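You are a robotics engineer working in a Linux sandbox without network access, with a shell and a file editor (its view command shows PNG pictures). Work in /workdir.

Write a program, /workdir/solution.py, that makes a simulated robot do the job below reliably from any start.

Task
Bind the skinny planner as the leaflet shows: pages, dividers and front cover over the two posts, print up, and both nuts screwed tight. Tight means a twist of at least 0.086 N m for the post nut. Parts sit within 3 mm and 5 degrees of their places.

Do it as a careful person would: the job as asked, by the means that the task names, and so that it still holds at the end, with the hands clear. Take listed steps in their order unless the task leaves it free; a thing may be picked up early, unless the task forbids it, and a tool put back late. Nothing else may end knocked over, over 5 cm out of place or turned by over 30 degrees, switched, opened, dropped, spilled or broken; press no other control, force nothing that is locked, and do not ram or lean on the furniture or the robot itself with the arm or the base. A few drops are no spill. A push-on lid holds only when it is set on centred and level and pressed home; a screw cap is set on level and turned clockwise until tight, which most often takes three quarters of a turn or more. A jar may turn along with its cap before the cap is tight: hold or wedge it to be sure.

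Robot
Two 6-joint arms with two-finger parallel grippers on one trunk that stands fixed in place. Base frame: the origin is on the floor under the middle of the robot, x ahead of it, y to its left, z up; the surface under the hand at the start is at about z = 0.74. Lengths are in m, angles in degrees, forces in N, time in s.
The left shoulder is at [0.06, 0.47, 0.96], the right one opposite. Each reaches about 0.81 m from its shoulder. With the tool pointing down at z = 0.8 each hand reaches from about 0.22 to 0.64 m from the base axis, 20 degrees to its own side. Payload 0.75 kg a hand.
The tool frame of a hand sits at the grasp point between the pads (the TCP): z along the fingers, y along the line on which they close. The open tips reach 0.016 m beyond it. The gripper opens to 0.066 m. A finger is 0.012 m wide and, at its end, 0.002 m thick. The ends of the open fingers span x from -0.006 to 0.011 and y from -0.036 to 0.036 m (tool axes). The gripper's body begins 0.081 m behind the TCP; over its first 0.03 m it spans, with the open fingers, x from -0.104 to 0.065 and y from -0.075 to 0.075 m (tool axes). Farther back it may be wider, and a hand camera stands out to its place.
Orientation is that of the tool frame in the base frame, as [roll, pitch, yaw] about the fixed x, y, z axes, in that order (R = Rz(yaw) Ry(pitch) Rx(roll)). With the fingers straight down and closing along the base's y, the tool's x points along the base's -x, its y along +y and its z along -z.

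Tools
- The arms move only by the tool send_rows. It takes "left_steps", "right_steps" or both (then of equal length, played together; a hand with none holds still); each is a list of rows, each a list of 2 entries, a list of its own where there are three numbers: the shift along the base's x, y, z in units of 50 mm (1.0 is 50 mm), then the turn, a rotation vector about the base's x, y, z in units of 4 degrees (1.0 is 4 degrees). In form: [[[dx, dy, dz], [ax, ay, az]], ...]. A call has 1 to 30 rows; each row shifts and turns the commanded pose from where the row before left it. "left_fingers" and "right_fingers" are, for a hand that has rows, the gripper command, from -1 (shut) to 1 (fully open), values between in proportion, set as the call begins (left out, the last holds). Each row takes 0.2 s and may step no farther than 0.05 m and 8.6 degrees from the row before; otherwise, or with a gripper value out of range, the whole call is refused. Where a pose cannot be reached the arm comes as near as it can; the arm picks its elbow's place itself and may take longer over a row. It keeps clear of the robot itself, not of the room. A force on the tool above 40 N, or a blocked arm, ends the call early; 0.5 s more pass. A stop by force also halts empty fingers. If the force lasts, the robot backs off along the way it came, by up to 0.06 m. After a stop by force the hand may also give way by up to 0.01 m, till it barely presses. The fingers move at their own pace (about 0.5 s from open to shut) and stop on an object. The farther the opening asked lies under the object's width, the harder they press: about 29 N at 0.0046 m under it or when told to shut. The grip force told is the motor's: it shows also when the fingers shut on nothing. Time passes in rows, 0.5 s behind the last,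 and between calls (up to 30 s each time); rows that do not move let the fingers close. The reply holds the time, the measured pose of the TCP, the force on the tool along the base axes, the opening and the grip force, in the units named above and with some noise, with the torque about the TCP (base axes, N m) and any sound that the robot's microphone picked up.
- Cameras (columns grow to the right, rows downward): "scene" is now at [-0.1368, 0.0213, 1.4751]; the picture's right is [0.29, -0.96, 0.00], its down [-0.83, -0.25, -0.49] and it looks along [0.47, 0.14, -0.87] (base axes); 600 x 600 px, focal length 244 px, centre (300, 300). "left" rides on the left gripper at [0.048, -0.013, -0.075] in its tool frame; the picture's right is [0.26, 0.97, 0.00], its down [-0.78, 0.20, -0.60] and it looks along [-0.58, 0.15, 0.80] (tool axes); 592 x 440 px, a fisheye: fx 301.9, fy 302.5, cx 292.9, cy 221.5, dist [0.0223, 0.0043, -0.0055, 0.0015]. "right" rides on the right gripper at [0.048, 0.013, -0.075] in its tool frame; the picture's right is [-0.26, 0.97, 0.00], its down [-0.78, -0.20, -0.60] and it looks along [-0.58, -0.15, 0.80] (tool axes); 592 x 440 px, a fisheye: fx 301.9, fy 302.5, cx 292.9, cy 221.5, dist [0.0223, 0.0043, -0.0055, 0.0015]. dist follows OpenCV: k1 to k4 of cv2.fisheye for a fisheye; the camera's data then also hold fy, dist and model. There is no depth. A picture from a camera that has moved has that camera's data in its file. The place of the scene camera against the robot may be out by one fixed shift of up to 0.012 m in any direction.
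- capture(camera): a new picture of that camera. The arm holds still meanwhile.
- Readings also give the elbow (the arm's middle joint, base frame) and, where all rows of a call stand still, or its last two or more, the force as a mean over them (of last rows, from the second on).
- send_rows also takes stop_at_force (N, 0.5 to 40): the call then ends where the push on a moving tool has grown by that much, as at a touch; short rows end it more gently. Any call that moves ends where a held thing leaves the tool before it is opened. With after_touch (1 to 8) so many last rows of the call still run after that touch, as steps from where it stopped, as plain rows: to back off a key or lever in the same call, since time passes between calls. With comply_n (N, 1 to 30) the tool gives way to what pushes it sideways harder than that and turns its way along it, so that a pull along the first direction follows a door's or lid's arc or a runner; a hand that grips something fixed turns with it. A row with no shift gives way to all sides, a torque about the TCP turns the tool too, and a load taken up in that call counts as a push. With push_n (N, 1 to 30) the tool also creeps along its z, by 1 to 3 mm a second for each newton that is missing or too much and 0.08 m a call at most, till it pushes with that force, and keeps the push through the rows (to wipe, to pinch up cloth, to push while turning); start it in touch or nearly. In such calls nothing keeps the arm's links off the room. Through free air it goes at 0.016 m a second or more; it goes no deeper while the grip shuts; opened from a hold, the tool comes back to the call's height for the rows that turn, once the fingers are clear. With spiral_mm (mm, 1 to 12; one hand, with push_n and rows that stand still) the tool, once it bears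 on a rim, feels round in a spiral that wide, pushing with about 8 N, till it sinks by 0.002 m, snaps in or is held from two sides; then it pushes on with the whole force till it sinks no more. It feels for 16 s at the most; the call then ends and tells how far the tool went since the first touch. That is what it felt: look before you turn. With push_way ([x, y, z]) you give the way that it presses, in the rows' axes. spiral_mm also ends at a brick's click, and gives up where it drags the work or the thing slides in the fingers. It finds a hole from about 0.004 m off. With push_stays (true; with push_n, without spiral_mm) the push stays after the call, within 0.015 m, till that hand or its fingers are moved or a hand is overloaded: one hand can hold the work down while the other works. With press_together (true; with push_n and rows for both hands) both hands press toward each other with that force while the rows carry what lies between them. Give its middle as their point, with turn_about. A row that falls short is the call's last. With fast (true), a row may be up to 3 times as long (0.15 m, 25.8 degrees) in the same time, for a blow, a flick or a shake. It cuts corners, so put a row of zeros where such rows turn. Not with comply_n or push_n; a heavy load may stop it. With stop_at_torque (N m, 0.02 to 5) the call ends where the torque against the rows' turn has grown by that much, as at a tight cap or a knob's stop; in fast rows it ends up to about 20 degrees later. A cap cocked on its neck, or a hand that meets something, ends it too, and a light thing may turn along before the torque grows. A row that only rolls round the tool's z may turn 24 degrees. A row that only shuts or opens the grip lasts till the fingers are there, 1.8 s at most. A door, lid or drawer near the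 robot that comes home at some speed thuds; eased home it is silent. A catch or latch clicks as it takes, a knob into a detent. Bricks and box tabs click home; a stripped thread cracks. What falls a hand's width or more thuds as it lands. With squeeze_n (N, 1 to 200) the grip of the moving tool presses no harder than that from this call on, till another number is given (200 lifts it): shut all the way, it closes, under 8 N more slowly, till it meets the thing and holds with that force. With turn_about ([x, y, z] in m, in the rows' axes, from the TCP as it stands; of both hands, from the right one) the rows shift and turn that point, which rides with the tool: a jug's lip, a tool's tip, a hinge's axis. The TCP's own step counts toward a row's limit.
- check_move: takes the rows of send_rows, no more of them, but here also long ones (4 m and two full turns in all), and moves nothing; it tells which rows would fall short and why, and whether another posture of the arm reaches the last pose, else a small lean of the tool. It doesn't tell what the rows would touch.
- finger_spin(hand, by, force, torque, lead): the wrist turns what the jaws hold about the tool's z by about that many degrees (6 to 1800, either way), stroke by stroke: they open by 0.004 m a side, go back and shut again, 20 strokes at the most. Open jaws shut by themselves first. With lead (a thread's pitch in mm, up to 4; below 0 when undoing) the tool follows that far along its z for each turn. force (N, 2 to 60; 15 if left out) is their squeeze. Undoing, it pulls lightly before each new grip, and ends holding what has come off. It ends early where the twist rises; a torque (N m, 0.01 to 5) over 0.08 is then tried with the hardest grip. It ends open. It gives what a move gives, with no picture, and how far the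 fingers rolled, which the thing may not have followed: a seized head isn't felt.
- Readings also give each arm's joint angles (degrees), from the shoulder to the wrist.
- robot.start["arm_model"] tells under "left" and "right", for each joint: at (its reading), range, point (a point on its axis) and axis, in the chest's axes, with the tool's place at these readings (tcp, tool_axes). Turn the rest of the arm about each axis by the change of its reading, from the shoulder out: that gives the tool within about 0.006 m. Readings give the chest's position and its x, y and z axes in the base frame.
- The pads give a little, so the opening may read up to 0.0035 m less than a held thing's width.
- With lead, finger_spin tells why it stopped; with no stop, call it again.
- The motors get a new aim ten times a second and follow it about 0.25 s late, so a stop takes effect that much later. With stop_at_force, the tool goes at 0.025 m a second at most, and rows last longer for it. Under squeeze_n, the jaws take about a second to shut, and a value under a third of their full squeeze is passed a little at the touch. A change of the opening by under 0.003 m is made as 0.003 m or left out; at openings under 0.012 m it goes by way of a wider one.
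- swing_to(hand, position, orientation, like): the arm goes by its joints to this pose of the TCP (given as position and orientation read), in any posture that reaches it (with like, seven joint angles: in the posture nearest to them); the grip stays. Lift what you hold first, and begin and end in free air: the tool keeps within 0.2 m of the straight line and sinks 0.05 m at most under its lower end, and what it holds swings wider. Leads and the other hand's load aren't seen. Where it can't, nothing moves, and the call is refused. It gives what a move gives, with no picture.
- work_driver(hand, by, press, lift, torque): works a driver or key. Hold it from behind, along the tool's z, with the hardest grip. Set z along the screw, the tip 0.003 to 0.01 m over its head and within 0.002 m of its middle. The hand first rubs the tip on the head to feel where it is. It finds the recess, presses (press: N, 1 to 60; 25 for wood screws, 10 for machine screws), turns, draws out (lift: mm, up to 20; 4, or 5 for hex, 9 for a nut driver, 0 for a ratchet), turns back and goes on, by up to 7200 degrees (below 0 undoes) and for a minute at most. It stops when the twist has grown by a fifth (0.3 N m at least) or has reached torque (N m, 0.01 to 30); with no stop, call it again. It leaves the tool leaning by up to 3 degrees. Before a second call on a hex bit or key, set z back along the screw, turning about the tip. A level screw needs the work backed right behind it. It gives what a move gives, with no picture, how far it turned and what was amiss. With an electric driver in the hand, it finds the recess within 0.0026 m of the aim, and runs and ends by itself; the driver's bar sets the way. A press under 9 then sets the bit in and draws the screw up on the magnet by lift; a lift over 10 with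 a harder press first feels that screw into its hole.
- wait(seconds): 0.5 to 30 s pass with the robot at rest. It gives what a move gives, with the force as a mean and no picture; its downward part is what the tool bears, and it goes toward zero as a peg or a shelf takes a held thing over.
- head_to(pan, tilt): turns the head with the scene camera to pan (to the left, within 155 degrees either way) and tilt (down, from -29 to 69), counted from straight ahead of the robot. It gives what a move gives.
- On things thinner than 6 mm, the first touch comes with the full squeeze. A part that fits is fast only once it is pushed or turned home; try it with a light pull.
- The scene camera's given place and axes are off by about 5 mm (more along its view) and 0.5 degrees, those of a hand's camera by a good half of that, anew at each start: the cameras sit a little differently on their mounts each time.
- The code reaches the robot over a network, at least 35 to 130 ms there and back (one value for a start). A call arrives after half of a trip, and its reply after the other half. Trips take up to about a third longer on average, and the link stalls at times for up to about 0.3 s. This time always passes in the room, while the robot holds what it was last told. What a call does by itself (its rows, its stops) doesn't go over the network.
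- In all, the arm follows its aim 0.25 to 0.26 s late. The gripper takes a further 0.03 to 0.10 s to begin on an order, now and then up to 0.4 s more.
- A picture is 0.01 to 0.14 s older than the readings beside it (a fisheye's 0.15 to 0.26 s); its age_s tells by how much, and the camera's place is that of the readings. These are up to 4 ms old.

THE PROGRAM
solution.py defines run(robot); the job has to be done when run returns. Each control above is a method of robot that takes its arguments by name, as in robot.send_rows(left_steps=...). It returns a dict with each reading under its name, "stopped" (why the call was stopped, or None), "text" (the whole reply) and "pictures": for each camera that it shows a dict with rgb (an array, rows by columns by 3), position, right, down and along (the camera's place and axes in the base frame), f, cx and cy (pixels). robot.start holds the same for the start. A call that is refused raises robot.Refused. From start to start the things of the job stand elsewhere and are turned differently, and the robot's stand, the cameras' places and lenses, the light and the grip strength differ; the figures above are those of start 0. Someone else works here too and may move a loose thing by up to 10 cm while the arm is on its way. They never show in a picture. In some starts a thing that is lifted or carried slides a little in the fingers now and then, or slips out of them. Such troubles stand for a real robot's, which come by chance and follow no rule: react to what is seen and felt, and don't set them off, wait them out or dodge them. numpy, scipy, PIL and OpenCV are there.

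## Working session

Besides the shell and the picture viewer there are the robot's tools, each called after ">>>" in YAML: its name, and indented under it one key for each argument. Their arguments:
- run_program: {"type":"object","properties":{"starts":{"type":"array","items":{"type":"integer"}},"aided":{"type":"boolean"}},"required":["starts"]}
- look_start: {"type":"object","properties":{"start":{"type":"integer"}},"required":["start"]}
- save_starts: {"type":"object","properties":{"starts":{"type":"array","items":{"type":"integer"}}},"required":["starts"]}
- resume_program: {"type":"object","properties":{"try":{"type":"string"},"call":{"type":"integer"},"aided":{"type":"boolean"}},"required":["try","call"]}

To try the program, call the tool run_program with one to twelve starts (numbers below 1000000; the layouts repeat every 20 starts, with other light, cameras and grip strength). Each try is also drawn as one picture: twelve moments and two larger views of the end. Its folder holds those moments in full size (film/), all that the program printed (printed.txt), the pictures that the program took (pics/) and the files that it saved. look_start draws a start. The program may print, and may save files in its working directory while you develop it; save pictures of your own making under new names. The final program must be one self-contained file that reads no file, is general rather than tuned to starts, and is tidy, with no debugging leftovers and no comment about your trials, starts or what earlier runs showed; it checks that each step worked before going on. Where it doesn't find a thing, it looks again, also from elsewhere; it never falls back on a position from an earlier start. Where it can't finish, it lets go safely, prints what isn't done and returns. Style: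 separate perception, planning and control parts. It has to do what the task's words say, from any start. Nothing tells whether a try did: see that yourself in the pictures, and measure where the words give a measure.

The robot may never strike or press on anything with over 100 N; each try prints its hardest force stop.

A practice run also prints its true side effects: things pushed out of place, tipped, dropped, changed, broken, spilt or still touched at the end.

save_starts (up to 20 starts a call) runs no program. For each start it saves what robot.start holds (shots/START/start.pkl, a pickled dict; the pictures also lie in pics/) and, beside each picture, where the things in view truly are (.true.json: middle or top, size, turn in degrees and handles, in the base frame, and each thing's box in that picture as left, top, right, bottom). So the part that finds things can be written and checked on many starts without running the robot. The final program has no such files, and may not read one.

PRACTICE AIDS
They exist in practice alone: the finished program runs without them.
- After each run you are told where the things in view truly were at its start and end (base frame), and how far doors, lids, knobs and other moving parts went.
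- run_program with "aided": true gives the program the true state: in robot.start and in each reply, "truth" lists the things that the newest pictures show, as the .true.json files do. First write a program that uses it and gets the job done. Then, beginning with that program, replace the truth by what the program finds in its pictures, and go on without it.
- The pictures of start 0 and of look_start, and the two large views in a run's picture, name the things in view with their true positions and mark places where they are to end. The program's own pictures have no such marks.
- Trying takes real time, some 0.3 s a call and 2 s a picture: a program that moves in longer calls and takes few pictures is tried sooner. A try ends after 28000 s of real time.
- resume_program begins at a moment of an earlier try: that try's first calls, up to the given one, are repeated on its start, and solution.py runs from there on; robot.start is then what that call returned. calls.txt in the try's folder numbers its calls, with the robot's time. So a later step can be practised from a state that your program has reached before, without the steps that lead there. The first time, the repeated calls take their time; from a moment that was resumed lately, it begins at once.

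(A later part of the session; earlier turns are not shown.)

```bash
cd /workdir && wc -l src/* && cat src/j_task.py
```

```text
   121 src/a_head.py
   199 src/b_edges.py
   128 src/c_fit.py
   107 src/d_find.py
   280 src/e_sight.py
   172 src/f_model.py
   320 src/g_plan.py
   212 src/h_arm.py
   150 src/i_find.py
   487 src/j_task.py
  2176 total
# ======================================================================================
# Control: the job
# ======================================================================================

@dataclass
class Load:
    """A part in the hand, with the tool's pose in its frame and the place that it came from."""
    part: Part
    grip: np.ndarray
    origin: np.ndarray


class Binder(Crew):
    """Does the job step by step. Each step checks its result and raises Setback if it's amiss."""
    ATTEMPTS = 10
    SHEET_SQUEEZE, FULL_SQUEEZE = 15, 200
    PLANNER_VIEWS = [shift(-25 * MM, -85 * MM), shift(-10 * MM, 70 * MM)]

    def __init__(self, robot):
        super().__init__(robot)
        self.builder = None
        self.load = None
        self.failed_picks = Counter()
        self.is_planner_lost = False
        self.twist_stops = {}
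        self.nuts_tight = set()

    # ---- Taking and putting down

    def is_allowed(self, part, leg):
        """Whether the robot would let the arms go through a leg and the one after it."""
        if leg.onward is not None and not self.is_allowed(part, leg.onward):
            return False
        start, end = (spot @ grip_at(part, leg.hold, full_depth(part)) for spot in (leg.start, leg.end))
        return self.use(leg.arm).accepts(lifted(start), start, lifted(start), lifted(end), end)

    def choose_leg(self, part, place, goal, visited, is_measured):
        """The best leg that is allowed. A sheet that can't be taken as it lies is dragged."""
        arms = [arm for arm in self.arms if arm.model.landmarks]
        legs = plan_route(self.bench, self.builder, arms, part, place, goal, visited)
        if part is not NUT:
            drags = plan_drags(self.bench, arms, part, place)
            legs = chain(drags, legs) if self.failed_picks[part] > 2 else chain(legs, drags) if is_measured else legs
        return next((leg for leg in legs if self.is_allowed(part, leg)), None)

    def approach(self, part, goal, visited):
        """Brings a hand above the part, ready for the next leg of its way; gives that leg and the picture."""
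        for place in self.whereabouts(part):
            for is_measured in (False, True, True, True):
                leg = self.choose_leg(part, place, goal, visited, is_measured)
                if leg is None:
                    place = None if is_measured else self.inspect(part, place)
                else:
                    leg.arm.travel(leg.start @ grip_at(part, leg.hold, full_depth(part)))
                    picture = leg.arm.look()
                    place = self.measure(picture, part, leg.start)
                    if place is not None and is_near(place, leg.start, 10 * MM, 5 * DEG):
                        leg.start = place
                        return leg, picture
                if place is None:
                    break
        raise Setback(f"the {part.name} can't be found or reached")

    def pick(self, part, leg):
        """Takes the part. Where the ground leaves little room, the fingertips come down on it."""
        arm, bench, place = self.arm, self.bench, leg.start
        depth = free_depth(bench, part, place, leg.hold)
        grip, deeper = (grip_at(part, leg.hold, depth + more) for more in (0, 2 * MM))
        touches = depth < 4 * MM and bench.bears(place @ deeper, opening_for(part))
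        grip = deeper if touches else grip
        goal, up = place @ grip, (levelled(place) if part is NUT else place)[:3, 2]
        bench.places[part].insert(0, place)
        self.failed_picks[part] += 1
        arm.grip(opening_for(part))
        arm.move(shift(*27 * MM * up) @ goal, pace=8 * MM, rest=1, trust=0.7)
        arm.move(shift(*14 * MM * up) @ goal, pace=4 * MM, rest=1, trust=0.5)
        if part is NUT or (depth < 4 * MM and not touches):
            arm.settle(arm.angles_for(goal), lambda: is_near(arm.tool, goal, 1.3 * MM))
        else:
            arm.move(goal, pace=3 * MM, rest=1, trust=0.0)
        if abs((arm.tool - goal)[2, 3]) > 4.5 * MM or apart(arm.tool, goal) > (4 if part is NUT else 8) * MM:
            raise Setback(f"the fingers didn't get down round the {part.name}")
        grip[[0, 2], 3] = (inverse(place) @ arm.tool)[[0, 2], 3]
        arm.grip(0, squeeze_n=self.FULL_SQUEEZE if part is NUT else self.SHEET_SQUEEZE)
        if not arm.holds(part):
            raise Setback(f"the fingers didn't close on the {part.name}")
        self.load, self.failed_picks[part] = Load(part, grip, bench.places[part].pop(0)), 0
        arm.rise()

    def drag(self, part, leg):
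        """Draws a sheet along with the shut fingers pressed lightly on its face."""
        arm, grip = self.arm, grip_at(part, leg.hold, part.thickness / 2)
        start, end = leg.start @ grip, leg.end @ grip
        flat_z = self.bench.ground(end[None, :3, 3])[0] + part.thickness
        end = at_height(end, flat_z + TIP_DEPTH - 3 * MM)
        self.failed_picks[part] = 0
        arm.grip(0)
        arm.move(shift(z=16 * MM) @ start, pace=8 * MM, rest=1, trust=0.7)
        arm.move(start, shift(*0.6 * (start - end)[:2, 3]) @ end, end, pace=2 * MM, rest=1, trust=0.0)
        self.bench.places[part].insert(0, levelled(leg.end, flat_z))
        arm.rise()
        arm.grip(FULL_OPENING)

    def look_with_load(self):
        """Measures how the load sits in the fingers, and gives the picture with the load masked.

        A nut can be too dark to measure there; it's then taken to sit as it did.
        """
        arm, load = self.arm, self.load
        picture = arm.look()
        fit = sight_held(picture, load.part, arm.tool @ inverse(load.grip))
        if not arm.holds(load.part) or fit is None and load.part is not NUT:
            raise Setback(f"the {load.part.name} isn't in the fingers as it was taken")
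        if fit is not None:
            load.grip = inverse(fit.place) @ arm.tool
        hide_part(picture, load.part, arm.tool @ inverse(load.grip))
        return picture

    def let_go(self):
        self.arm.grip(self.arm.opening + 20 * MM)
        self.load = None
        self.arm.rise()
        self.arm.grip(FULL_OPENING)

    def lower_and_let_go(self, place, gap):
        """Lets the load go `gap` above its place, or higher where the fingertips need the room."""
        part, goal = self.load.part, place @ self.load.grip
        rise = max(gap, 0.5 * MM - self.bench.headroom(goal, part))
        self.arm.move(shift(z=rise) @ goal, pace=3 * MM, rest=2, trust=0.0)
        self.bench.places[part].insert(0, place)
        self.let_go()

    def put_down(self, place):
        self.arm.move(shift(z=14 * MM) @ place @ self.load.grip, pace=8 * MM)
        self.lower_and_let_go(place, 1 * MM)

    def fetch(self, part, goal):
        """Gets the part into the builder's hand, by way of a relay where it's out of that arm's reach.

        Tells whether it did; it doesn't for a sheet that turns out to be on the posts already.
        """
        visited = []
        for _ in range(5):
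            leg, picture = self.approach(part, goal, visited)
            if part is not NUT and self.note_if_bound(picture, part, leg.start):
                return False
            if leg.is_drag:
                self.drag(part, leg)
                continue
            self.pick(part, leg)
            if leg.onward is None:
                return True
            visited.append(leg.start)
            self.arm.travel(leg.end @ self.load.grip)
            self.look_with_load()
            self.put_down(leg.end)
        raise Setback(f"the {part.name} doesn't get nearer to the planner")

    def recover(self):
        """Frees the hand: a part that it still holds goes back, a lost one is expected under it."""
        arm, load, bench = self.arm, self.load, self.bench
        if load is not None:
            if arm.holds(load.part):
                spots = [bench.resting_pose(load.part, load.origin), *bench.relay_spots(load.part)]
                spots = (spot for spot in spots if spot is not None and strain(arm.model, spot @ load.grip) < np.inf)
                spot = next(spots, load.origin)
                arm.travel(spot @ load.grip)
                return self.put_down(spot)
            self.lost_at[load.part] = bench.landing(load.part, arm.tool @ inverse(load.grip))
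        if arm is not None and (load is not None or arm.opening < FULL_OPENING - 3 * MM):
            self.let_go()

    # ---- The planner

    def sight_planner(self, picture):
        """Measures the planner anew, and tells whether the picture shows it about where it was."""
        bench, known = self.bench, self.bench.planner
        fit = sight_stack(picture, bench.top, known)
        self.is_planner_lost = fit is None
        if fit is not None:
            bench.note_planner(self.learn_from(picture, fit, bench.stack_z))
        return fit is not None and is_near(bench.planner, known, 12 * MM, 6 * DEG)

    def find_planner_if_lost(self):
        if self.is_planner_lost:
            self.is_planner_lost = False
            self.bench.note_planner(self.find(self.bench.top))

    def make_room(self):
        """Slides the planner away from the trunk where the hand would have no room to turn over a post."""
        bench = self.bench
        lack = NEAREST_POST_X - min(post[0, 3] for post in bench.posts())
        if lack <= 0:
            return
        arm, way = self.use(self.builder), shift(lack + 20 * MM)
        grips = [grip_at(bench.top, end, 12 * MM) for end in ENDS]
        grip = min(grips, key=lambda grip: strain(arm.model, bench.planner @ grip))
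        arm.travel(bench.planner @ grip)
        if not self.sight_planner(arm.look()):
            raise Setback("the planner isn't where it was")
        arm.move(shift(z=14 * MM) @ bench.planner @ grip, pace=8 * MM)
        arm.move(bench.planner @ grip, pace=3 * MM, rest=1, trust=0.0)
        arm.grip(0, squeeze_n=self.SHEET_SQUEEZE)
        if not arm.holds(bench.top):
            raise Setback("the fingers didn't close on the planner")
        arm.move(way @ arm.tool, pace=4 * MM, rest=1, trust=0.0)
        bench.planner = way @ bench.planner
        self.let_go()
        if not self.sight_planner(arm.look()):
            raise Setback("the planner didn't get to where it was slid")

    def post_frame(self, picture, posts, must_see):
        """The planner's frame at the height of the posts' ends, with these posts where the picture shows them.

        Where it doesn't show them, they are taken to be in the middle of their holes, unless they must be seen.
        """
        frame = shift(z=POST_TOP_Z - self.bench.stack_z) @ self.bench.planner
        fit = sight_posts(picture, frame, posts)
        return levelled(fit.place) if fit.support > 0.5 else None if must_see else frame

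    # ---- The sheets

    def note_if_bound(self, picture, part, place):
        """Tells whether the sheet lies flat on the others with both posts in its holes, and notes it."""
        seat = at_height(self.bench.planner, self.bench.stack_z + part.thickness)
        rise = (place - seat)[2, 3]
        if not is_near(place, seat, 20 * MM, 20 * DEG) or abs(rise) > 2 * MM or tilt_of(place) > 3 * DEG:
            return False
        enough = 0.3 if is_near(place, seat, 4 * MM, 3 * DEG) else 0.5
        if sight_posts(picture, levelled(place, POST_TOP_Z + rise), POSTS).support < enough:
            return False
        self.bench.bind(part, place)
        return True

    def thread_sheet(self):
        """Brings the held sheet's holes over the posts and lets it down onto the planner."""
        arm, load, bench = self.arm, self.load, self.bench
        holes, blind_looks = POSTS - [0, 0, load.part.thickness], 0
        for _ in range(7):
            tool = at_height(bench.planner, POST_TOP_Z + load.part.thickness) @ load.grip
            views = [tool @ view for view in self.PLANNER_VIEWS if strain(arm.model, tool @ view) < np.inf] or [tool]
            arm.travel(views[blind_looks % len(views)])
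            picture = self.look_with_load()
            if abs(load.grip[2, 1]) > np.sin(4 * DEG):
                raise Setback(f"the {load.part.name} sits askew between the fingers")
            frame = self.post_frame(picture, POSTS, blind_looks < 2) if self.sight_planner(picture) else None
            if frame is None:
                blind_looks += 1
                continue
            above = frame @ shift(z=load.part.thickness)
            arm.set_on(shift(z=-2 * MM) @ above @ load.grip, carry(inverse(load.grip), holes))
            self.look_with_load()
            depths = frame[2, 3] - carry(arm.tool @ inverse(load.grip), holes)[:, 2]
            is_on_stack = carry(arm.tool, finger_ends(arm.opening))[:, 2].min() < bench.stack_z + 1.5 * MM
            if depths.min() > 1.8 * MM and (depths.mean() > 3.2 * MM or is_on_stack):
                seat = at_height(above, bench.planner[2, 3] + load.part.thickness)
                return self.lower_and_let_go(seat, 2.5 * MM)
        raise Setback(f"the {load.part.name} didn't go onto the posts")

    def press_home(self, part):
        """Pushes a sheet that hangs on the posts down them, with the fingertips between its holes."""
        arm, bench = self.arm, self.bench
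        seat = at_height(bench.planner @ shift(*POSTS.mean(0)), bench.stack_z + part.thickness)
        tools = [seat @ flat_pose(0, 0, 0, yaw * DEG) @ grip_at(part, shift(3 * MM), 0) for yaw in (90, -90)]
        tool = min(tools, key=lambda tool: strain(arm.model, tool))
        view = arm.tool
        arm.grip(24 * MM)
        arm.travel(tool)
        arm.move(shift(z=14 * MM) @ tool, pace=8 * MM, rest=1, trust=0.5)
        arm.move(tool, pace=2 * MM, rest=2, trust=0.0)
        arm.travel(view)
        arm.grip(FULL_OPENING)

    def bind_sheet(self, part):
        bench = self.bench
        self.find_planner_if_lost()
        if not self.fetch(part, at_height(bench.planner, POST_TOP_Z + part.thickness)):
            return
        self.thread_sheet()
        for attempt in range(3):
            picture = self.arm.look()
            place = self.measure(picture, part, bench.places[part][0])
            if place is not None and self.note_if_bound(picture, part, place):
                return
            if attempt == 2 or place is None or not bench.hangs_on_posts(part, place):
                raise Setback(f"the {part.name} doesn't lie flat on the planner")
            self.press_home(part)

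    # ---- The nuts

    def view_of_post(self, post, tool, attempt):
        """A pose above the tool's from which the camera sees a post and most of the planner."""
        centre = self.bench.planner[:2, 3] * 0.4 + self.bench.posts()[post][:2, 3] * 0.6
        above = pose(tool[:3, :3], [*centre, TRAVEL_Z + (10 + 15 * (attempt % 2)) * MM])
        return above @ shift(x=-25 * MM)

    def set_nut(self, post):
        """Sets the held nut on a post, down to the start of the thread."""
        arm, load, bench = self.arm, self.load, self.bench
        for attempt in range(7):
            goal = nut_goal(arm.model, bench.posts()[post]) @ load.grip
            arm.travel(self.view_of_post(post, goal, attempt))
            picture = self.look_with_load()
            frame = self.post_frame(picture, POSTS[[post]], attempt < 2) if self.sight_planner(picture) else None
            if frame is None:
                continue
            aside = flat_pose(0, 0, 0, attempt * 120 * DEG) @ shift(0.6 * MM * (attempt > 1))
            end = frame @ shift(*POSTS[post]) @ aside
            goal = at_height(nut_goal(arm.model, end), end[2, 3] + NUT.thickness - 2 * MM) @ load.grip
            arm.set_on(goal, carry(inverse(load.grip), [[0, 0, -NUT.thickness]]))
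            if (arm.tool - goal)[2, 3] > -1 * MM:
                arm.wiggle()
            if (arm.tool - goal)[2, 3] < -0.2 * MM:
                self.load, bench.thread_left[post], self.twist_stops[post] = None, THREAD_ANGLE, 0
                return
        raise Setback("the nut didn't go onto its post")

    def nut_place(self, post):
        """Where the nut is on its post, going by the thread that is left."""
        gap = THREAD_LENGTH * max(self.bench.thread_left[post], 0) / THREAD_ANGLE
        return at_height(nut_goal(self.builder.model, self.bench.posts()[post]), NUT_SEAT_Z + gap)

    def has_nut(self, post):
        """Looks whether a nut was set on a post and is there."""
        if post not in self.bench.thread_left:
            return False
        arm = self.use(self.builder)
        for attempt in range(4):
            arm.travel(self.view_of_post(post, self.nut_place(post) @ DOWN, attempt))
            picture = arm.look()
            if self.sight_planner(picture) and shows_nut(picture, self.nut_place(post)):
                return True
        if self.is_planner_lost:
            raise Setback("the planner isn't where it was")
        del self.bench.thread_left[post]
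        return False

    def straddle_nut(self, post, stroke):
        """Brings the open fingers down round a nut on its post, and tells whether they have it between their pads."""
        arm, bench = self.arm, self.bench
        angles = arm.angles_for(stroke_stance(arm.model, bench.planner, post, stroke) @ STROKE_GRIP)
        arm.grip(opening_for(NUT))
        arm.roll(angles[5] - arm.angles[5])
        arm.run_up(angles, 0.6)
        for _ in range(4):
            arm.relax()
            picture = arm.look()
            fit = sight_round_post(picture, bench.top, bench.planner, POSTS[post])
            top = self.nut_place(post)[2, 3]
            if fit is None or not shows_nut(picture, at_height(fit.place @ shift(*POSTS[post]), top)):
                return False
            bench.note_planner(fit.place)
            nut = sight_nut_face(picture, self.nut_place(post))
            stance = stroke_stance(arm.model, bench.planner, post, stroke)
            tool = pose(stance[:3, :3], [*nut[:2, 3], NUT_SEAT_Z + fit.place[2, 3] - bench.stack_z]) @ STROKE_GRIP
            if (np.abs(inverse(tool) @ arm.tool)[:3, 3] < STROKE_LEEWAY).all():
                return True
            arm.settle(arm.angles_for(tool), lambda: is_near(arm.tool, tool, 1.3 * MM))
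        arm.relax()
        return True

    def face_nut(self, post, stroke):
        """Gets ready for a stroke, with a look from above if the planner has moved since the last."""
        if not (self.straddle_nut(post, stroke) or self.has_nut(post) and self.straddle_nut(post, stroke)):
            raise Setback("the nut isn't between the fingers")

    def turn_nut(self, post, stroke, home=None):
        """One clockwise stroke with the nut; tells whether the twist has ended it.

        A stroke drags the planner along a little. Given a home, the post is drawn back towards it.
        """
        arm, bench = self.arm, self.bench
        arm.grip(0, squeeze_n=self.FULL_SQUEEZE)
        if not arm.holds(NUT):
            raise Setback("the fingers didn't close on the nut on its post")
        gripped = arm.tool
        if stroke.bears_on_cover:
            arm.grip(NUT.width + 4 * MM)
            arm.move(shift(z=STROKE_DEPTH - NUT.thickness - 1 * MM) @ arm.tool, pace=1.5 * MM, trust=0.0)
        arm.press(stroke.press)
        if stroke.bears_on_cover:
            arm.grip(0)
        start = arm.angles[5]
        is_stopped = arm.twist(stroke.angle, stroke.step, stroke.torque)
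        bench.thread_left[post] -= start - arm.angles[5]
        bench.turned_nut = post
        arm.relax()
        if home is not None:
            way = np.clip((home - bench.posts()[post] + gripped - arm.tool)[:2, 3], -12 * MM, 12 * MM)
            if np.linalg.norm(way) > 6 * MM:
                arm.move(shift(*way) @ arm.tool, pace=3 * MM, rest=1, trust=0.0)
                arm.relax()
            bench.planner = shift(*(arm.tool - gripped)[:2, 3]) @ bench.planner
        arm.grip(NUT.width + 6 * MM)
        arm.move(shift(z=9 * MM) @ arm.tool, trust=0.0)
        return is_stopped

    def run_down(self, post, home):
        """Spins the nut down its thread till it's nearly seated, or till the twist keeps rising."""
        left, stops = self.bench.thread_left, 0
        for _ in range(12):
            if left[post] < 120 * DEG or stops == 2:
                return
            self.face_nut(post, RUN_DOWN)
            stroke = replace(RUN_DOWN, angle=min(RUN_DOWN.angle, left[post] - 90 * DEG))
            stops = stops + 1 if self.turn_nut(post, stroke, home) else 0
        raise Setback("the planner turns along with the nut")

    def tighten(self, post):
        """Turns the nut on till the twist has ended two strokes, then twice with all that the grip can give.

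        With the fingertips pressing the stack, the nut goes about three quarters of a turn past its seat.
        A stroke in which the planner turns along doesn't count, and the press is raised.
        """
        left, stops, press, full_twists = self.bench.thread_left, self.twist_stops, SNUG_UP.press, 0
        self.face_nut(post, SNUG_UP)
        while full_twists < 2:
            if left[post] < -900 * DEG or press > 32:
                raise Setback("the nut doesn't get tight")
            stroke = SNUG_UP if left[post] > -210 * DEG else FEEL_FOR_END if stops[post] < 2 else FULL_TWIST
            is_stopped = self.turn_nut(post, replace(stroke, press=press))
            counted = left[post]
            self.face_nut(post, SNUG_UP)
            if left[post] > counted + 8 * DEG:
                press += 3
            else:
                stops[post] += is_stopped and stroke is FEEL_FOR_END and counted < -310 * DEG
                full_twists += stroke is FULL_TWIST

    def fit_nut(self, post):
        self.find_planner_if_lost()
        self.make_room()
        home = self.bench.posts()[post]
        if not self.has_nut(post):
            self.fetch(NUT, nut_goal(self.builder.model, home))
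            self.set_nut(post)
            self.turn_nut(post, CATCH_THREAD)
            if not self.has_nut(post):
                raise Setback("the nut didn't stay on its post")
        self.run_down(post, home)
        self.tighten(post)
        if not self.has_nut(post):
            raise Setback("the nut isn't on its post")
        self.nuts_tight.add(post)

    # ---- The whole job

    def meet_planner(self):
        """Finds the back cover. The arm next to it will build the planner."""
        self.bench.planner = self.calibrate(BACK_COVER)
        self.builder = self.arm

    def meet_sheet(self, part):
        """Finds a sheet that hasn't been seen yet, and what lies round it."""
        if not self.bench.places[part]:
            self.bench.places[part] = [self.calibrate(part)]
            self.survey(self.bench.places[part][0])

    def persist(self, step, *arguments):
        """Tries a step till it works, and tells whether it did."""
        for _ in range(self.ATTEMPTS):
            try:
                self.recover()
                step(*arguments)
                return True
            except (Setback, self.robot.Refused) as setback:
                print(f"Setback: {setback}.")
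        return False

    def work(self):
        steps = [(self.meet_planner,)]
        steps += [(step, part) for step in (self.meet_sheet, self.bind_sheet) for part in LEAFLET_ORDER]
        if all(self.persist(*step) for step in steps):
            for post in range(len(POSTS)):
                self.persist(self.fit_nut, post)
        self.persist(self.park)

    def undone(self):
        sheets = [f"the {part.name} not bound" for part in LEAFLET_ORDER if part not in self.bench.bound]
        return sheets + [f"nut {post + 1} not tight" for post in range(len(POSTS)) if post not in self.nuts_tight]


def run(robot):
    binder = Binder(robot)
    binder.work()
    undone = binder.undone()
    print("Not done: " + ", ".join(undone) + "." if undone else "The planner is bound and both nuts are tight.")
```

```bash
cd /workdir && cat src/g_plan.py
```

```text
# ======================================================================================
# Planning: what lies where, and the ways to move it
# ======================================================================================

class Bench:
    """What is known to be on the table: loose parts, trays, and the planner, by its top sheet's pose."""

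    def __init__(self):
        self.places = {part: [] for part in [*LEAFLET_ORDER, NUT]}
        self.trays = []
        self.planner = None
        self.bound = [BACK_COVER]
        self.thread_left = {}
        self.turned_nut = None

    @property
    def top(self):
        return self.bound[-1]

    @property
    def stack_z(self):
        return TABLE_Z + sum(part.thickness for part in self.bound)

    def usual_height(self, part):
        if part is self.top:
            return self.stack_z
        return (TRAY_FLOOR_Z if part is NUT else RAIL_Z) + part.thickness

    def bind(self, part, place):
        self.bound.append(part)
        self.places[part] = []
        self.planner = levelled(place, self.stack_z)

    def note_planner(self, place):
        """Notes the planner's pose. What it has turned along with a nut is still left of that nut's thread."""
        if self.turned_nut is not None:
            self.thread_left[self.turned_nut] += wrapped(yaw_of(self.planner) - yaw_of(place))
        self.planner, self.turned_nut = levelled(place, self.stack_z), None

    def note_tray(self, tray):
        self.trays = [other for other in self.trays if apart(other, tray) > 0.2] + [tray]

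    def room_before_leaflet(self, x):
        """How far x is on this side of the leaflet, which stands behind the trays."""
        return np.mean([tray[0, 3] for tray in self.trays] or [0.39]) + 0.17 - x

    def is_before_leaflet(self, place):
        """Whether a place can be a part's, and not that of its picture on the leaflet."""
        return self.room_before_leaflet(place[0, 3]) > 0

    def posts(self):
        return [at_height(self.planner @ shift(*post), POST_TOP_Z) for post in POSTS]

    def is_at_post(self, nut):
        """Whether what looks like a loose nut is more likely a post, or the nut on it."""
        return any(apart(nut, end) < (25 if post in self.thread_left else 10) * MM
                   for post, end in enumerate(self.posts()))

    def hangs_on_posts(self, part, place):
        """Whether a sheet is in line with the planner and lower than if it lay on the posts' ends."""
        is_in_line = is_near(levelled(place, self.stack_z), self.planner, 4 * MM, 4 * DEG)
        return is_in_line and carry(place, POSTS)[:, 2].max() - part.thickness < POST_TOP_Z - 1 * MM

    def is_on_sheet(self, points):
        """Whether any of the points lies over a loose sheet."""
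        return any((np.abs(carry(inverse(sheet), points)[:, :2]) < [70 * MM, 32 * MM]).all(1).any()
                   for part in LEAFLET_ORDER for sheet in self.places[part])

    def solids(self):
        """Everything on the table as boxes: the pose of the top face, its length and its width."""
        for tray, (x, y, length, width, z) in product(self.trays, TRAY_BOXES):
            yield at_height(tray @ shift(x * MM, y * MM), z), length * MM, width * MM
        for part, places in self.places.items():
            for place in places:
                yield levelled(place) if part is NUT else place, part.length, part.width
        yield self.planner, self.top.length, self.top.width
        for post in self.posts():
            yield post, 2 * HOLE_RADIUS, 2 * HOLE_RADIUS

    def ground(self, points, margin=0.0):
        """The height of the highest thing within `margin` of each point."""
        heights = np.full(len(points), TABLE_Z)
        for face, length, width in self.solids():
            tops = face[2, 3] - (points[:, :2] - face[:2, 3]) @ face[:2, 2] / face[2, 2]
            local = (np.c_[points[:, :2], tops] - face[:3, 3]) @ face[:3, :2]
            inside = (np.abs(local) < np.array([length, width]) / 2 + margin).all(1)
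            heights[inside] = np.maximum(heights, tops)[inside]
        return heights

    def headroom(self, tool, part):
        """How far the fingertips stay above the ground while they close on a part or leave it."""
        tips = [carry(tool, finger_ends(opening)) for opening in np.linspace(part.width, opening_for(part), 3)]
        return (np.tile(tips[0][:, 2], 3) - self.ground(np.vstack(tips), 3 * MM)).min()

    def bears(self, tool, opening):
        """Whether the ground would stop the fingertips before the tool got there."""
        tips = carry(tool, finger_ends(opening))
        return (tips[:, 2] < self.ground(tips)).any()

    def landing(self, part, place):
        """A level pose on the highest thing under the part."""
        points = NUT.underside(place) if part is NUT else carry(place, part.footprint)
        return levelled(place, self.ground(points).max() + part.thickness)

    def resting_pose(self, part, place):
        """How the part would lie if it were put down there; None where it wouldn't lie still and clear."""
        place = levelled(place)
        points = NUT.underside(place) if part is NUT else carry(place, part.footprint)
        for others, clearance in ((self.places[NUT], 25 * MM), ([self.planner], 80 * MM)):
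            if any(np.linalg.norm(points[:, :2] - other[:2, 3], axis=1).min() < clearance for other in others):
                return None
        if self.is_on_sheet(points[np.abs(carry(inverse(place), points)[:, 0]) < 8 * MM]):
            return None
        heights = self.ground(points)
        if part is NUT:
            is_flat = self.ground(points, 13 * MM).max() - heights.min() < 1 * MM
            return at_height(place, heights.max() + NUT.thickness) if is_flat else None
        terms = np.c_[np.ones(len(points)), part.footprint[:, :2]]
        planes = np.array([linprog([1, x * MM, y * MM], -terms, -heights, bounds=(None, None)).x
                           for x, y in ((8, 0), (-8, 8), (-8, -8))])
        z, slope_x, slope_y = planes.mean(0)
        if np.ptp(terms @ planes.T, axis=1).max() > 1.5 * MM or np.hypot(slope_x, slope_y) > 0.22:
            return None
        return at_height(place, z) @ tipped(slope_y, -slope_x) @ shift(z=part.thickness)

    def relay_spots(self, part):
        """Places where a part can wait for its next grip: a nut between the arms, a sheet at the trays."""
        if part is NUT:
            spots = [shift(x * MM, y * MM) for x, y in product(range(245, 400, 30), range(-120, 121, 30))]
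            spots.sort(key=lambda spot: np.hypot(spot[0, 3], abs(spot[1, 3]) + 0.55))
        else:
            along = [(-72, 74), (-72, 86), (-110, 175), (-70, 175), (-30, 175)]
            across = [(-90, 100), (-90, 114), (15, 43), (-185, 100)]
            spots = [flat_pose(x * MM, side * y * MM, 0, yaw) for places, yaw in ((along, 0), (across, np.pi / 2))
                     for (x, y), side in product(places, (1, -1))]
            spots = [tray @ spot @ end for tray, spot, end in product(self.trays, TRAY_SLOTS + spots, ENDS)]
        spots = [self.resting_pose(part, spot) for spot in spots]
        return [spot for spot in spots if spot is not None][:12 if part is NUT else None]


TRAVEL_Z = 0.816
NEAREST_FINGER_X = 0.212
NEAREST_POST_X = 0.27
LEANS = np.arange(-30, 31, 7.5) * DEG
BEARINGS = np.arange(0, 360, 30) * DEG
RELAY_COST = 2.5


def lifted(tool):
    """The pose above, at which the hand and its load pass over everything."""
    return at_height(tool, max(tool[2, 3], TRAVEL_Z + 40 * MM * np.sin(tilt_of(tool @ DOWN))))


def opening_for(part):
    return min(part.width + 36 * MM, FULL_OPENING)


def full_depth(part):
    """How far the fingertips should reach below a part's top."""
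    return (8 if part in (NUT, LEAFLET_ORDER[-1]) else 10) * MM


def grip_at(part, hold, depth):
    """The tool's pose in the part's frame."""
    middle = part.thickness / 2
    return shift(z=-middle) @ hold @ shift(z=TIP_DEPTH + middle - depth) @ DOWN


def free_depth(bench, part, place, hold):
    """The depth of grip that the ground round the part leaves room for."""
    tool = place @ grip_at(part, hold, full_depth(part))
    lack = (1.5 if part is NUT else 0.5) * MM - bench.headroom(tool, part)
    return full_depth(part) - max(0, lack) / -tool[2, 2]


def holds(part, leans):
    """The ways to hold a part, each with its cost: upright and by the middle is best."""
    if part is NUT:
        return [(abs(lean) / (10 * DEG), tipped(0, lean) @ shift(1.5 * MM)) for lean in leans]
    return [(abs(lean) / (10 * DEG) + abs(slide) / 10, shift(slide * MM) @ end @ tipped(0, lean))
            for lean, slide, end in product(leans, (0, -20, 20, -36, 36), ENDS)]


def stances(part, place):
    """The poses that a part at this place may be taken to have: a nut is round and has two like ends."""
    if part is not NUT:
        return [place]
    if is_on_side(place):
        return [place @ flip for flip in NUT_FLIPS]
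    return [flat_pose(*place[:3, 3], yaw) for yaw in BEARINGS]


def strain(model, tool):
    """How awkward a low pose of the tool and the pose above it are; infinite if they won't do."""
    too_near = carry(tool, finger_ends(FULL_OPENING))[:, 0].min() < NEAREST_FINGER_X
    body = carry(tool, HAND_BODY)
    leans_too_far = body[:, 0].max() > tool[0, 3] + 135 * MM or body[:, 2].min() < RAIL_Z
    low = None if too_near or leans_too_far else model.reach(tool)
    high = None if low is None else model.reach(lifted(tool))
    if high is None or abs(high[5] - low[5]) > np.pi:
        return np.inf
    leeway = min(model.leeway(low), model.leeway(high)) / DEG
    return max(0, 10 / leeway - 1) + 0.1 * abs(low[5]) if leeway > 2 else np.inf


@dataclass
class Leg:
    """One arm's way of taking a part from one place to another, or of dragging it there."""
    cost: float
    arm: object
    hold: np.ndarray
    start: np.ndarray
    end: np.ndarray
    onward: "Leg" = None
    is_drag: bool = False


def plan_legs(bench, arm, part, place, ends, leans, enough):
    """The cheapest few ways for an arm to take the part from its place to one of the ends."""
    legs = []
    for cost, hold in sorted(holds(part, leans), key=lambda option: option[0]):
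        if len(legs) >= enough and cost > legs[enough - 1].cost:
            break
        grip = grip_at(part, hold, full_depth(part))
        starts = [(strain(arm.model, start @ grip), start) for start in stances(part, place)]
        starts = [(effort, start) for effort, start in starts if effort < np.inf]
        if not starts:
            continue
        end_effort, end = min(((strain(arm.model, end @ grip), end) for end in ends), key=lambda pair: pair[0])
        for effort, start in starts if end_effort < np.inf else []:
            depth = free_depth(bench, part, start, hold)
            open_tip_drop = (opening_for(part) - part.width) / 2 * abs(start[2, 1])
            if depth > open_tip_drop:
                shallowness = (full_depth(part) - depth) / (2 * MM)
                legs.append(Leg(cost + effort + end_effort + shallowness, arm, hold, start, end))
        legs.sort(key=lambda leg: leg.cost)
    return legs[:enough]


def plan_route(bench, builder, arms, part, place, goal, visited):
    """Yields first legs of the part's way to its goal, best first: straight there or by a new relay.

    A nut that lies on its side is taken at a slant and let go so nearly upright that it tips onto its end.
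    """
    def last_legs(start, enough):
        return plan_legs(bench, builder, part, start, [goal], [0] if part is NUT else LEANS, enough)

    legs = last_legs(place, 4)
    yield from (leg for leg in legs if leg.cost < RELAY_COST)
    legs = [leg for leg in legs if leg.cost >= RELAY_COST]
    for spot in bench.relay_spots(part):
        ends, leans, avoided = stances(part, spot), LEANS, [place, *visited]
        if is_on_side(place):
            ends = [end @ shift(z=3 * MM) @ tipped(0, lean * DEG) for end, lean in product(ends, (-30, 30))]
            leans, avoided = (-60 * DEG, 60 * DEG), []
        if all(apart(spot, other) > 30 * MM for other in avoided):
            for onward, arm in product(last_legs(spot, 1), arms):
                for leg in plan_legs(bench, arm, part, place, ends, leans, 3 if part is NUT else 1):
                    legs.append(replace(leg, cost=leg.cost + RELAY_COST + onward.cost, onward=onward))
    yield from sorted(legs, key=lambda leg: leg.cost)


def plan_drags(bench, arms, part, place):
    """Yields ways to draw a sheet downhill and onto open ground, with the fingertips on its lower half."""
    def obstruction(end):
        points, downhill = carry(end, part.footprint), (end - place)[:2, 3] @ place[:2, 2]
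        overshoot = max(0, -bench.room_before_leaflet(points[:, 0].max()))
        return bench.ground(points, 10 * MM).mean() + overshoot - downhill / 2

    end = min((shift(*turn([0, 0, yaw])[:, 0] * 45 * MM) @ place for yaw in BEARINGS), key=obstruction)
    spot = shift(y=np.clip(-50 * place[2, 1], -14, 14) * MM)
    legs = []
    for arm, yaw in product(arms, BEARINGS):
        hold = spot @ pose(place[:3, :3].T @ turn([0, 0, yaw])) @ shift(3 * MM)
        cost = sum(strain(arm.model, stop @ grip_at(part, hold, 0)) for stop in (place, end))
        legs += [Leg(cost, arm, hold, place, end, is_drag=True)] if cost < np.inf else []
    yield from sorted(legs, key=lambda leg: leg.cost)


def nut_goal(model, post, roll=133 * DEG):
    """The nut's pose on top of a post, turned so that the wrist is rolled back for a stroke."""
    for yaw in (0, np.pi):
        place = flat_pose(*post[:2, 3], POST_TOP_Z + NUT.thickness, yaw)
        angles = model.reach(place @ DOWN)
        if angles is not None:
            return place @ flat_pose(0, 0, 0, roll - angles[5])
    return place


@dataclass
class Stroke:
    """One turn of the wrist with a nut: how far, in what steps, to what twist (N m) and under what press (N).

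    The press keeps the planner from turning along. It goes through the nut, or through the
    fingertips where they bear on the cover, which leaves the whole grip for the twist.
    """
    angle: float
    step: float
    torque: float
    press: float
    bears_on_cover: bool = False


CATCH_THREAD = Stroke(270 * DEG, 22.5 * DEG, 0.06, 10)
RUN_DOWN = Stroke(334 * DEG, 22.5 * DEG, 0.06, 12)
SNUG_UP = Stroke(54 * DEG, 6 * DEG, 0.15, 16, bears_on_cover=True)
FEEL_FOR_END = replace(SNUG_UP, angle=30 * DEG, step=3 * DEG, torque=0.11)
FULL_TWIST = replace(FEEL_FOR_END, torque=0.4)
STROKE_DEPTH = 6 * MM
STROKE_GRIP = grip_at(NUT, shift(1.5 * MM), STROKE_DEPTH)
STROKE_LEEWAY = (2.2 * MM, 3 * MM, 2 * MM)


def stroke_stance(model, planner, post, stroke):
    """A seated nut's pose, turned as a stroke begins. Fingertips find the cover on either side along its spine."""
    end = planner @ shift(*POSTS[post])
    if not stroke.bears_on_cover:
        return at_height(nut_goal(model, end, stroke.angle / 2), NUT_SEAT_Z)
    places = [at_height(end @ flat_pose(0, 0, 0, yaw * DEG + stroke.angle / 2), NUT_SEAT_Z) for yaw in (90, -90)]
    return min(places, key=lambda place: strain(model, place @ STROKE_GRIP))
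```

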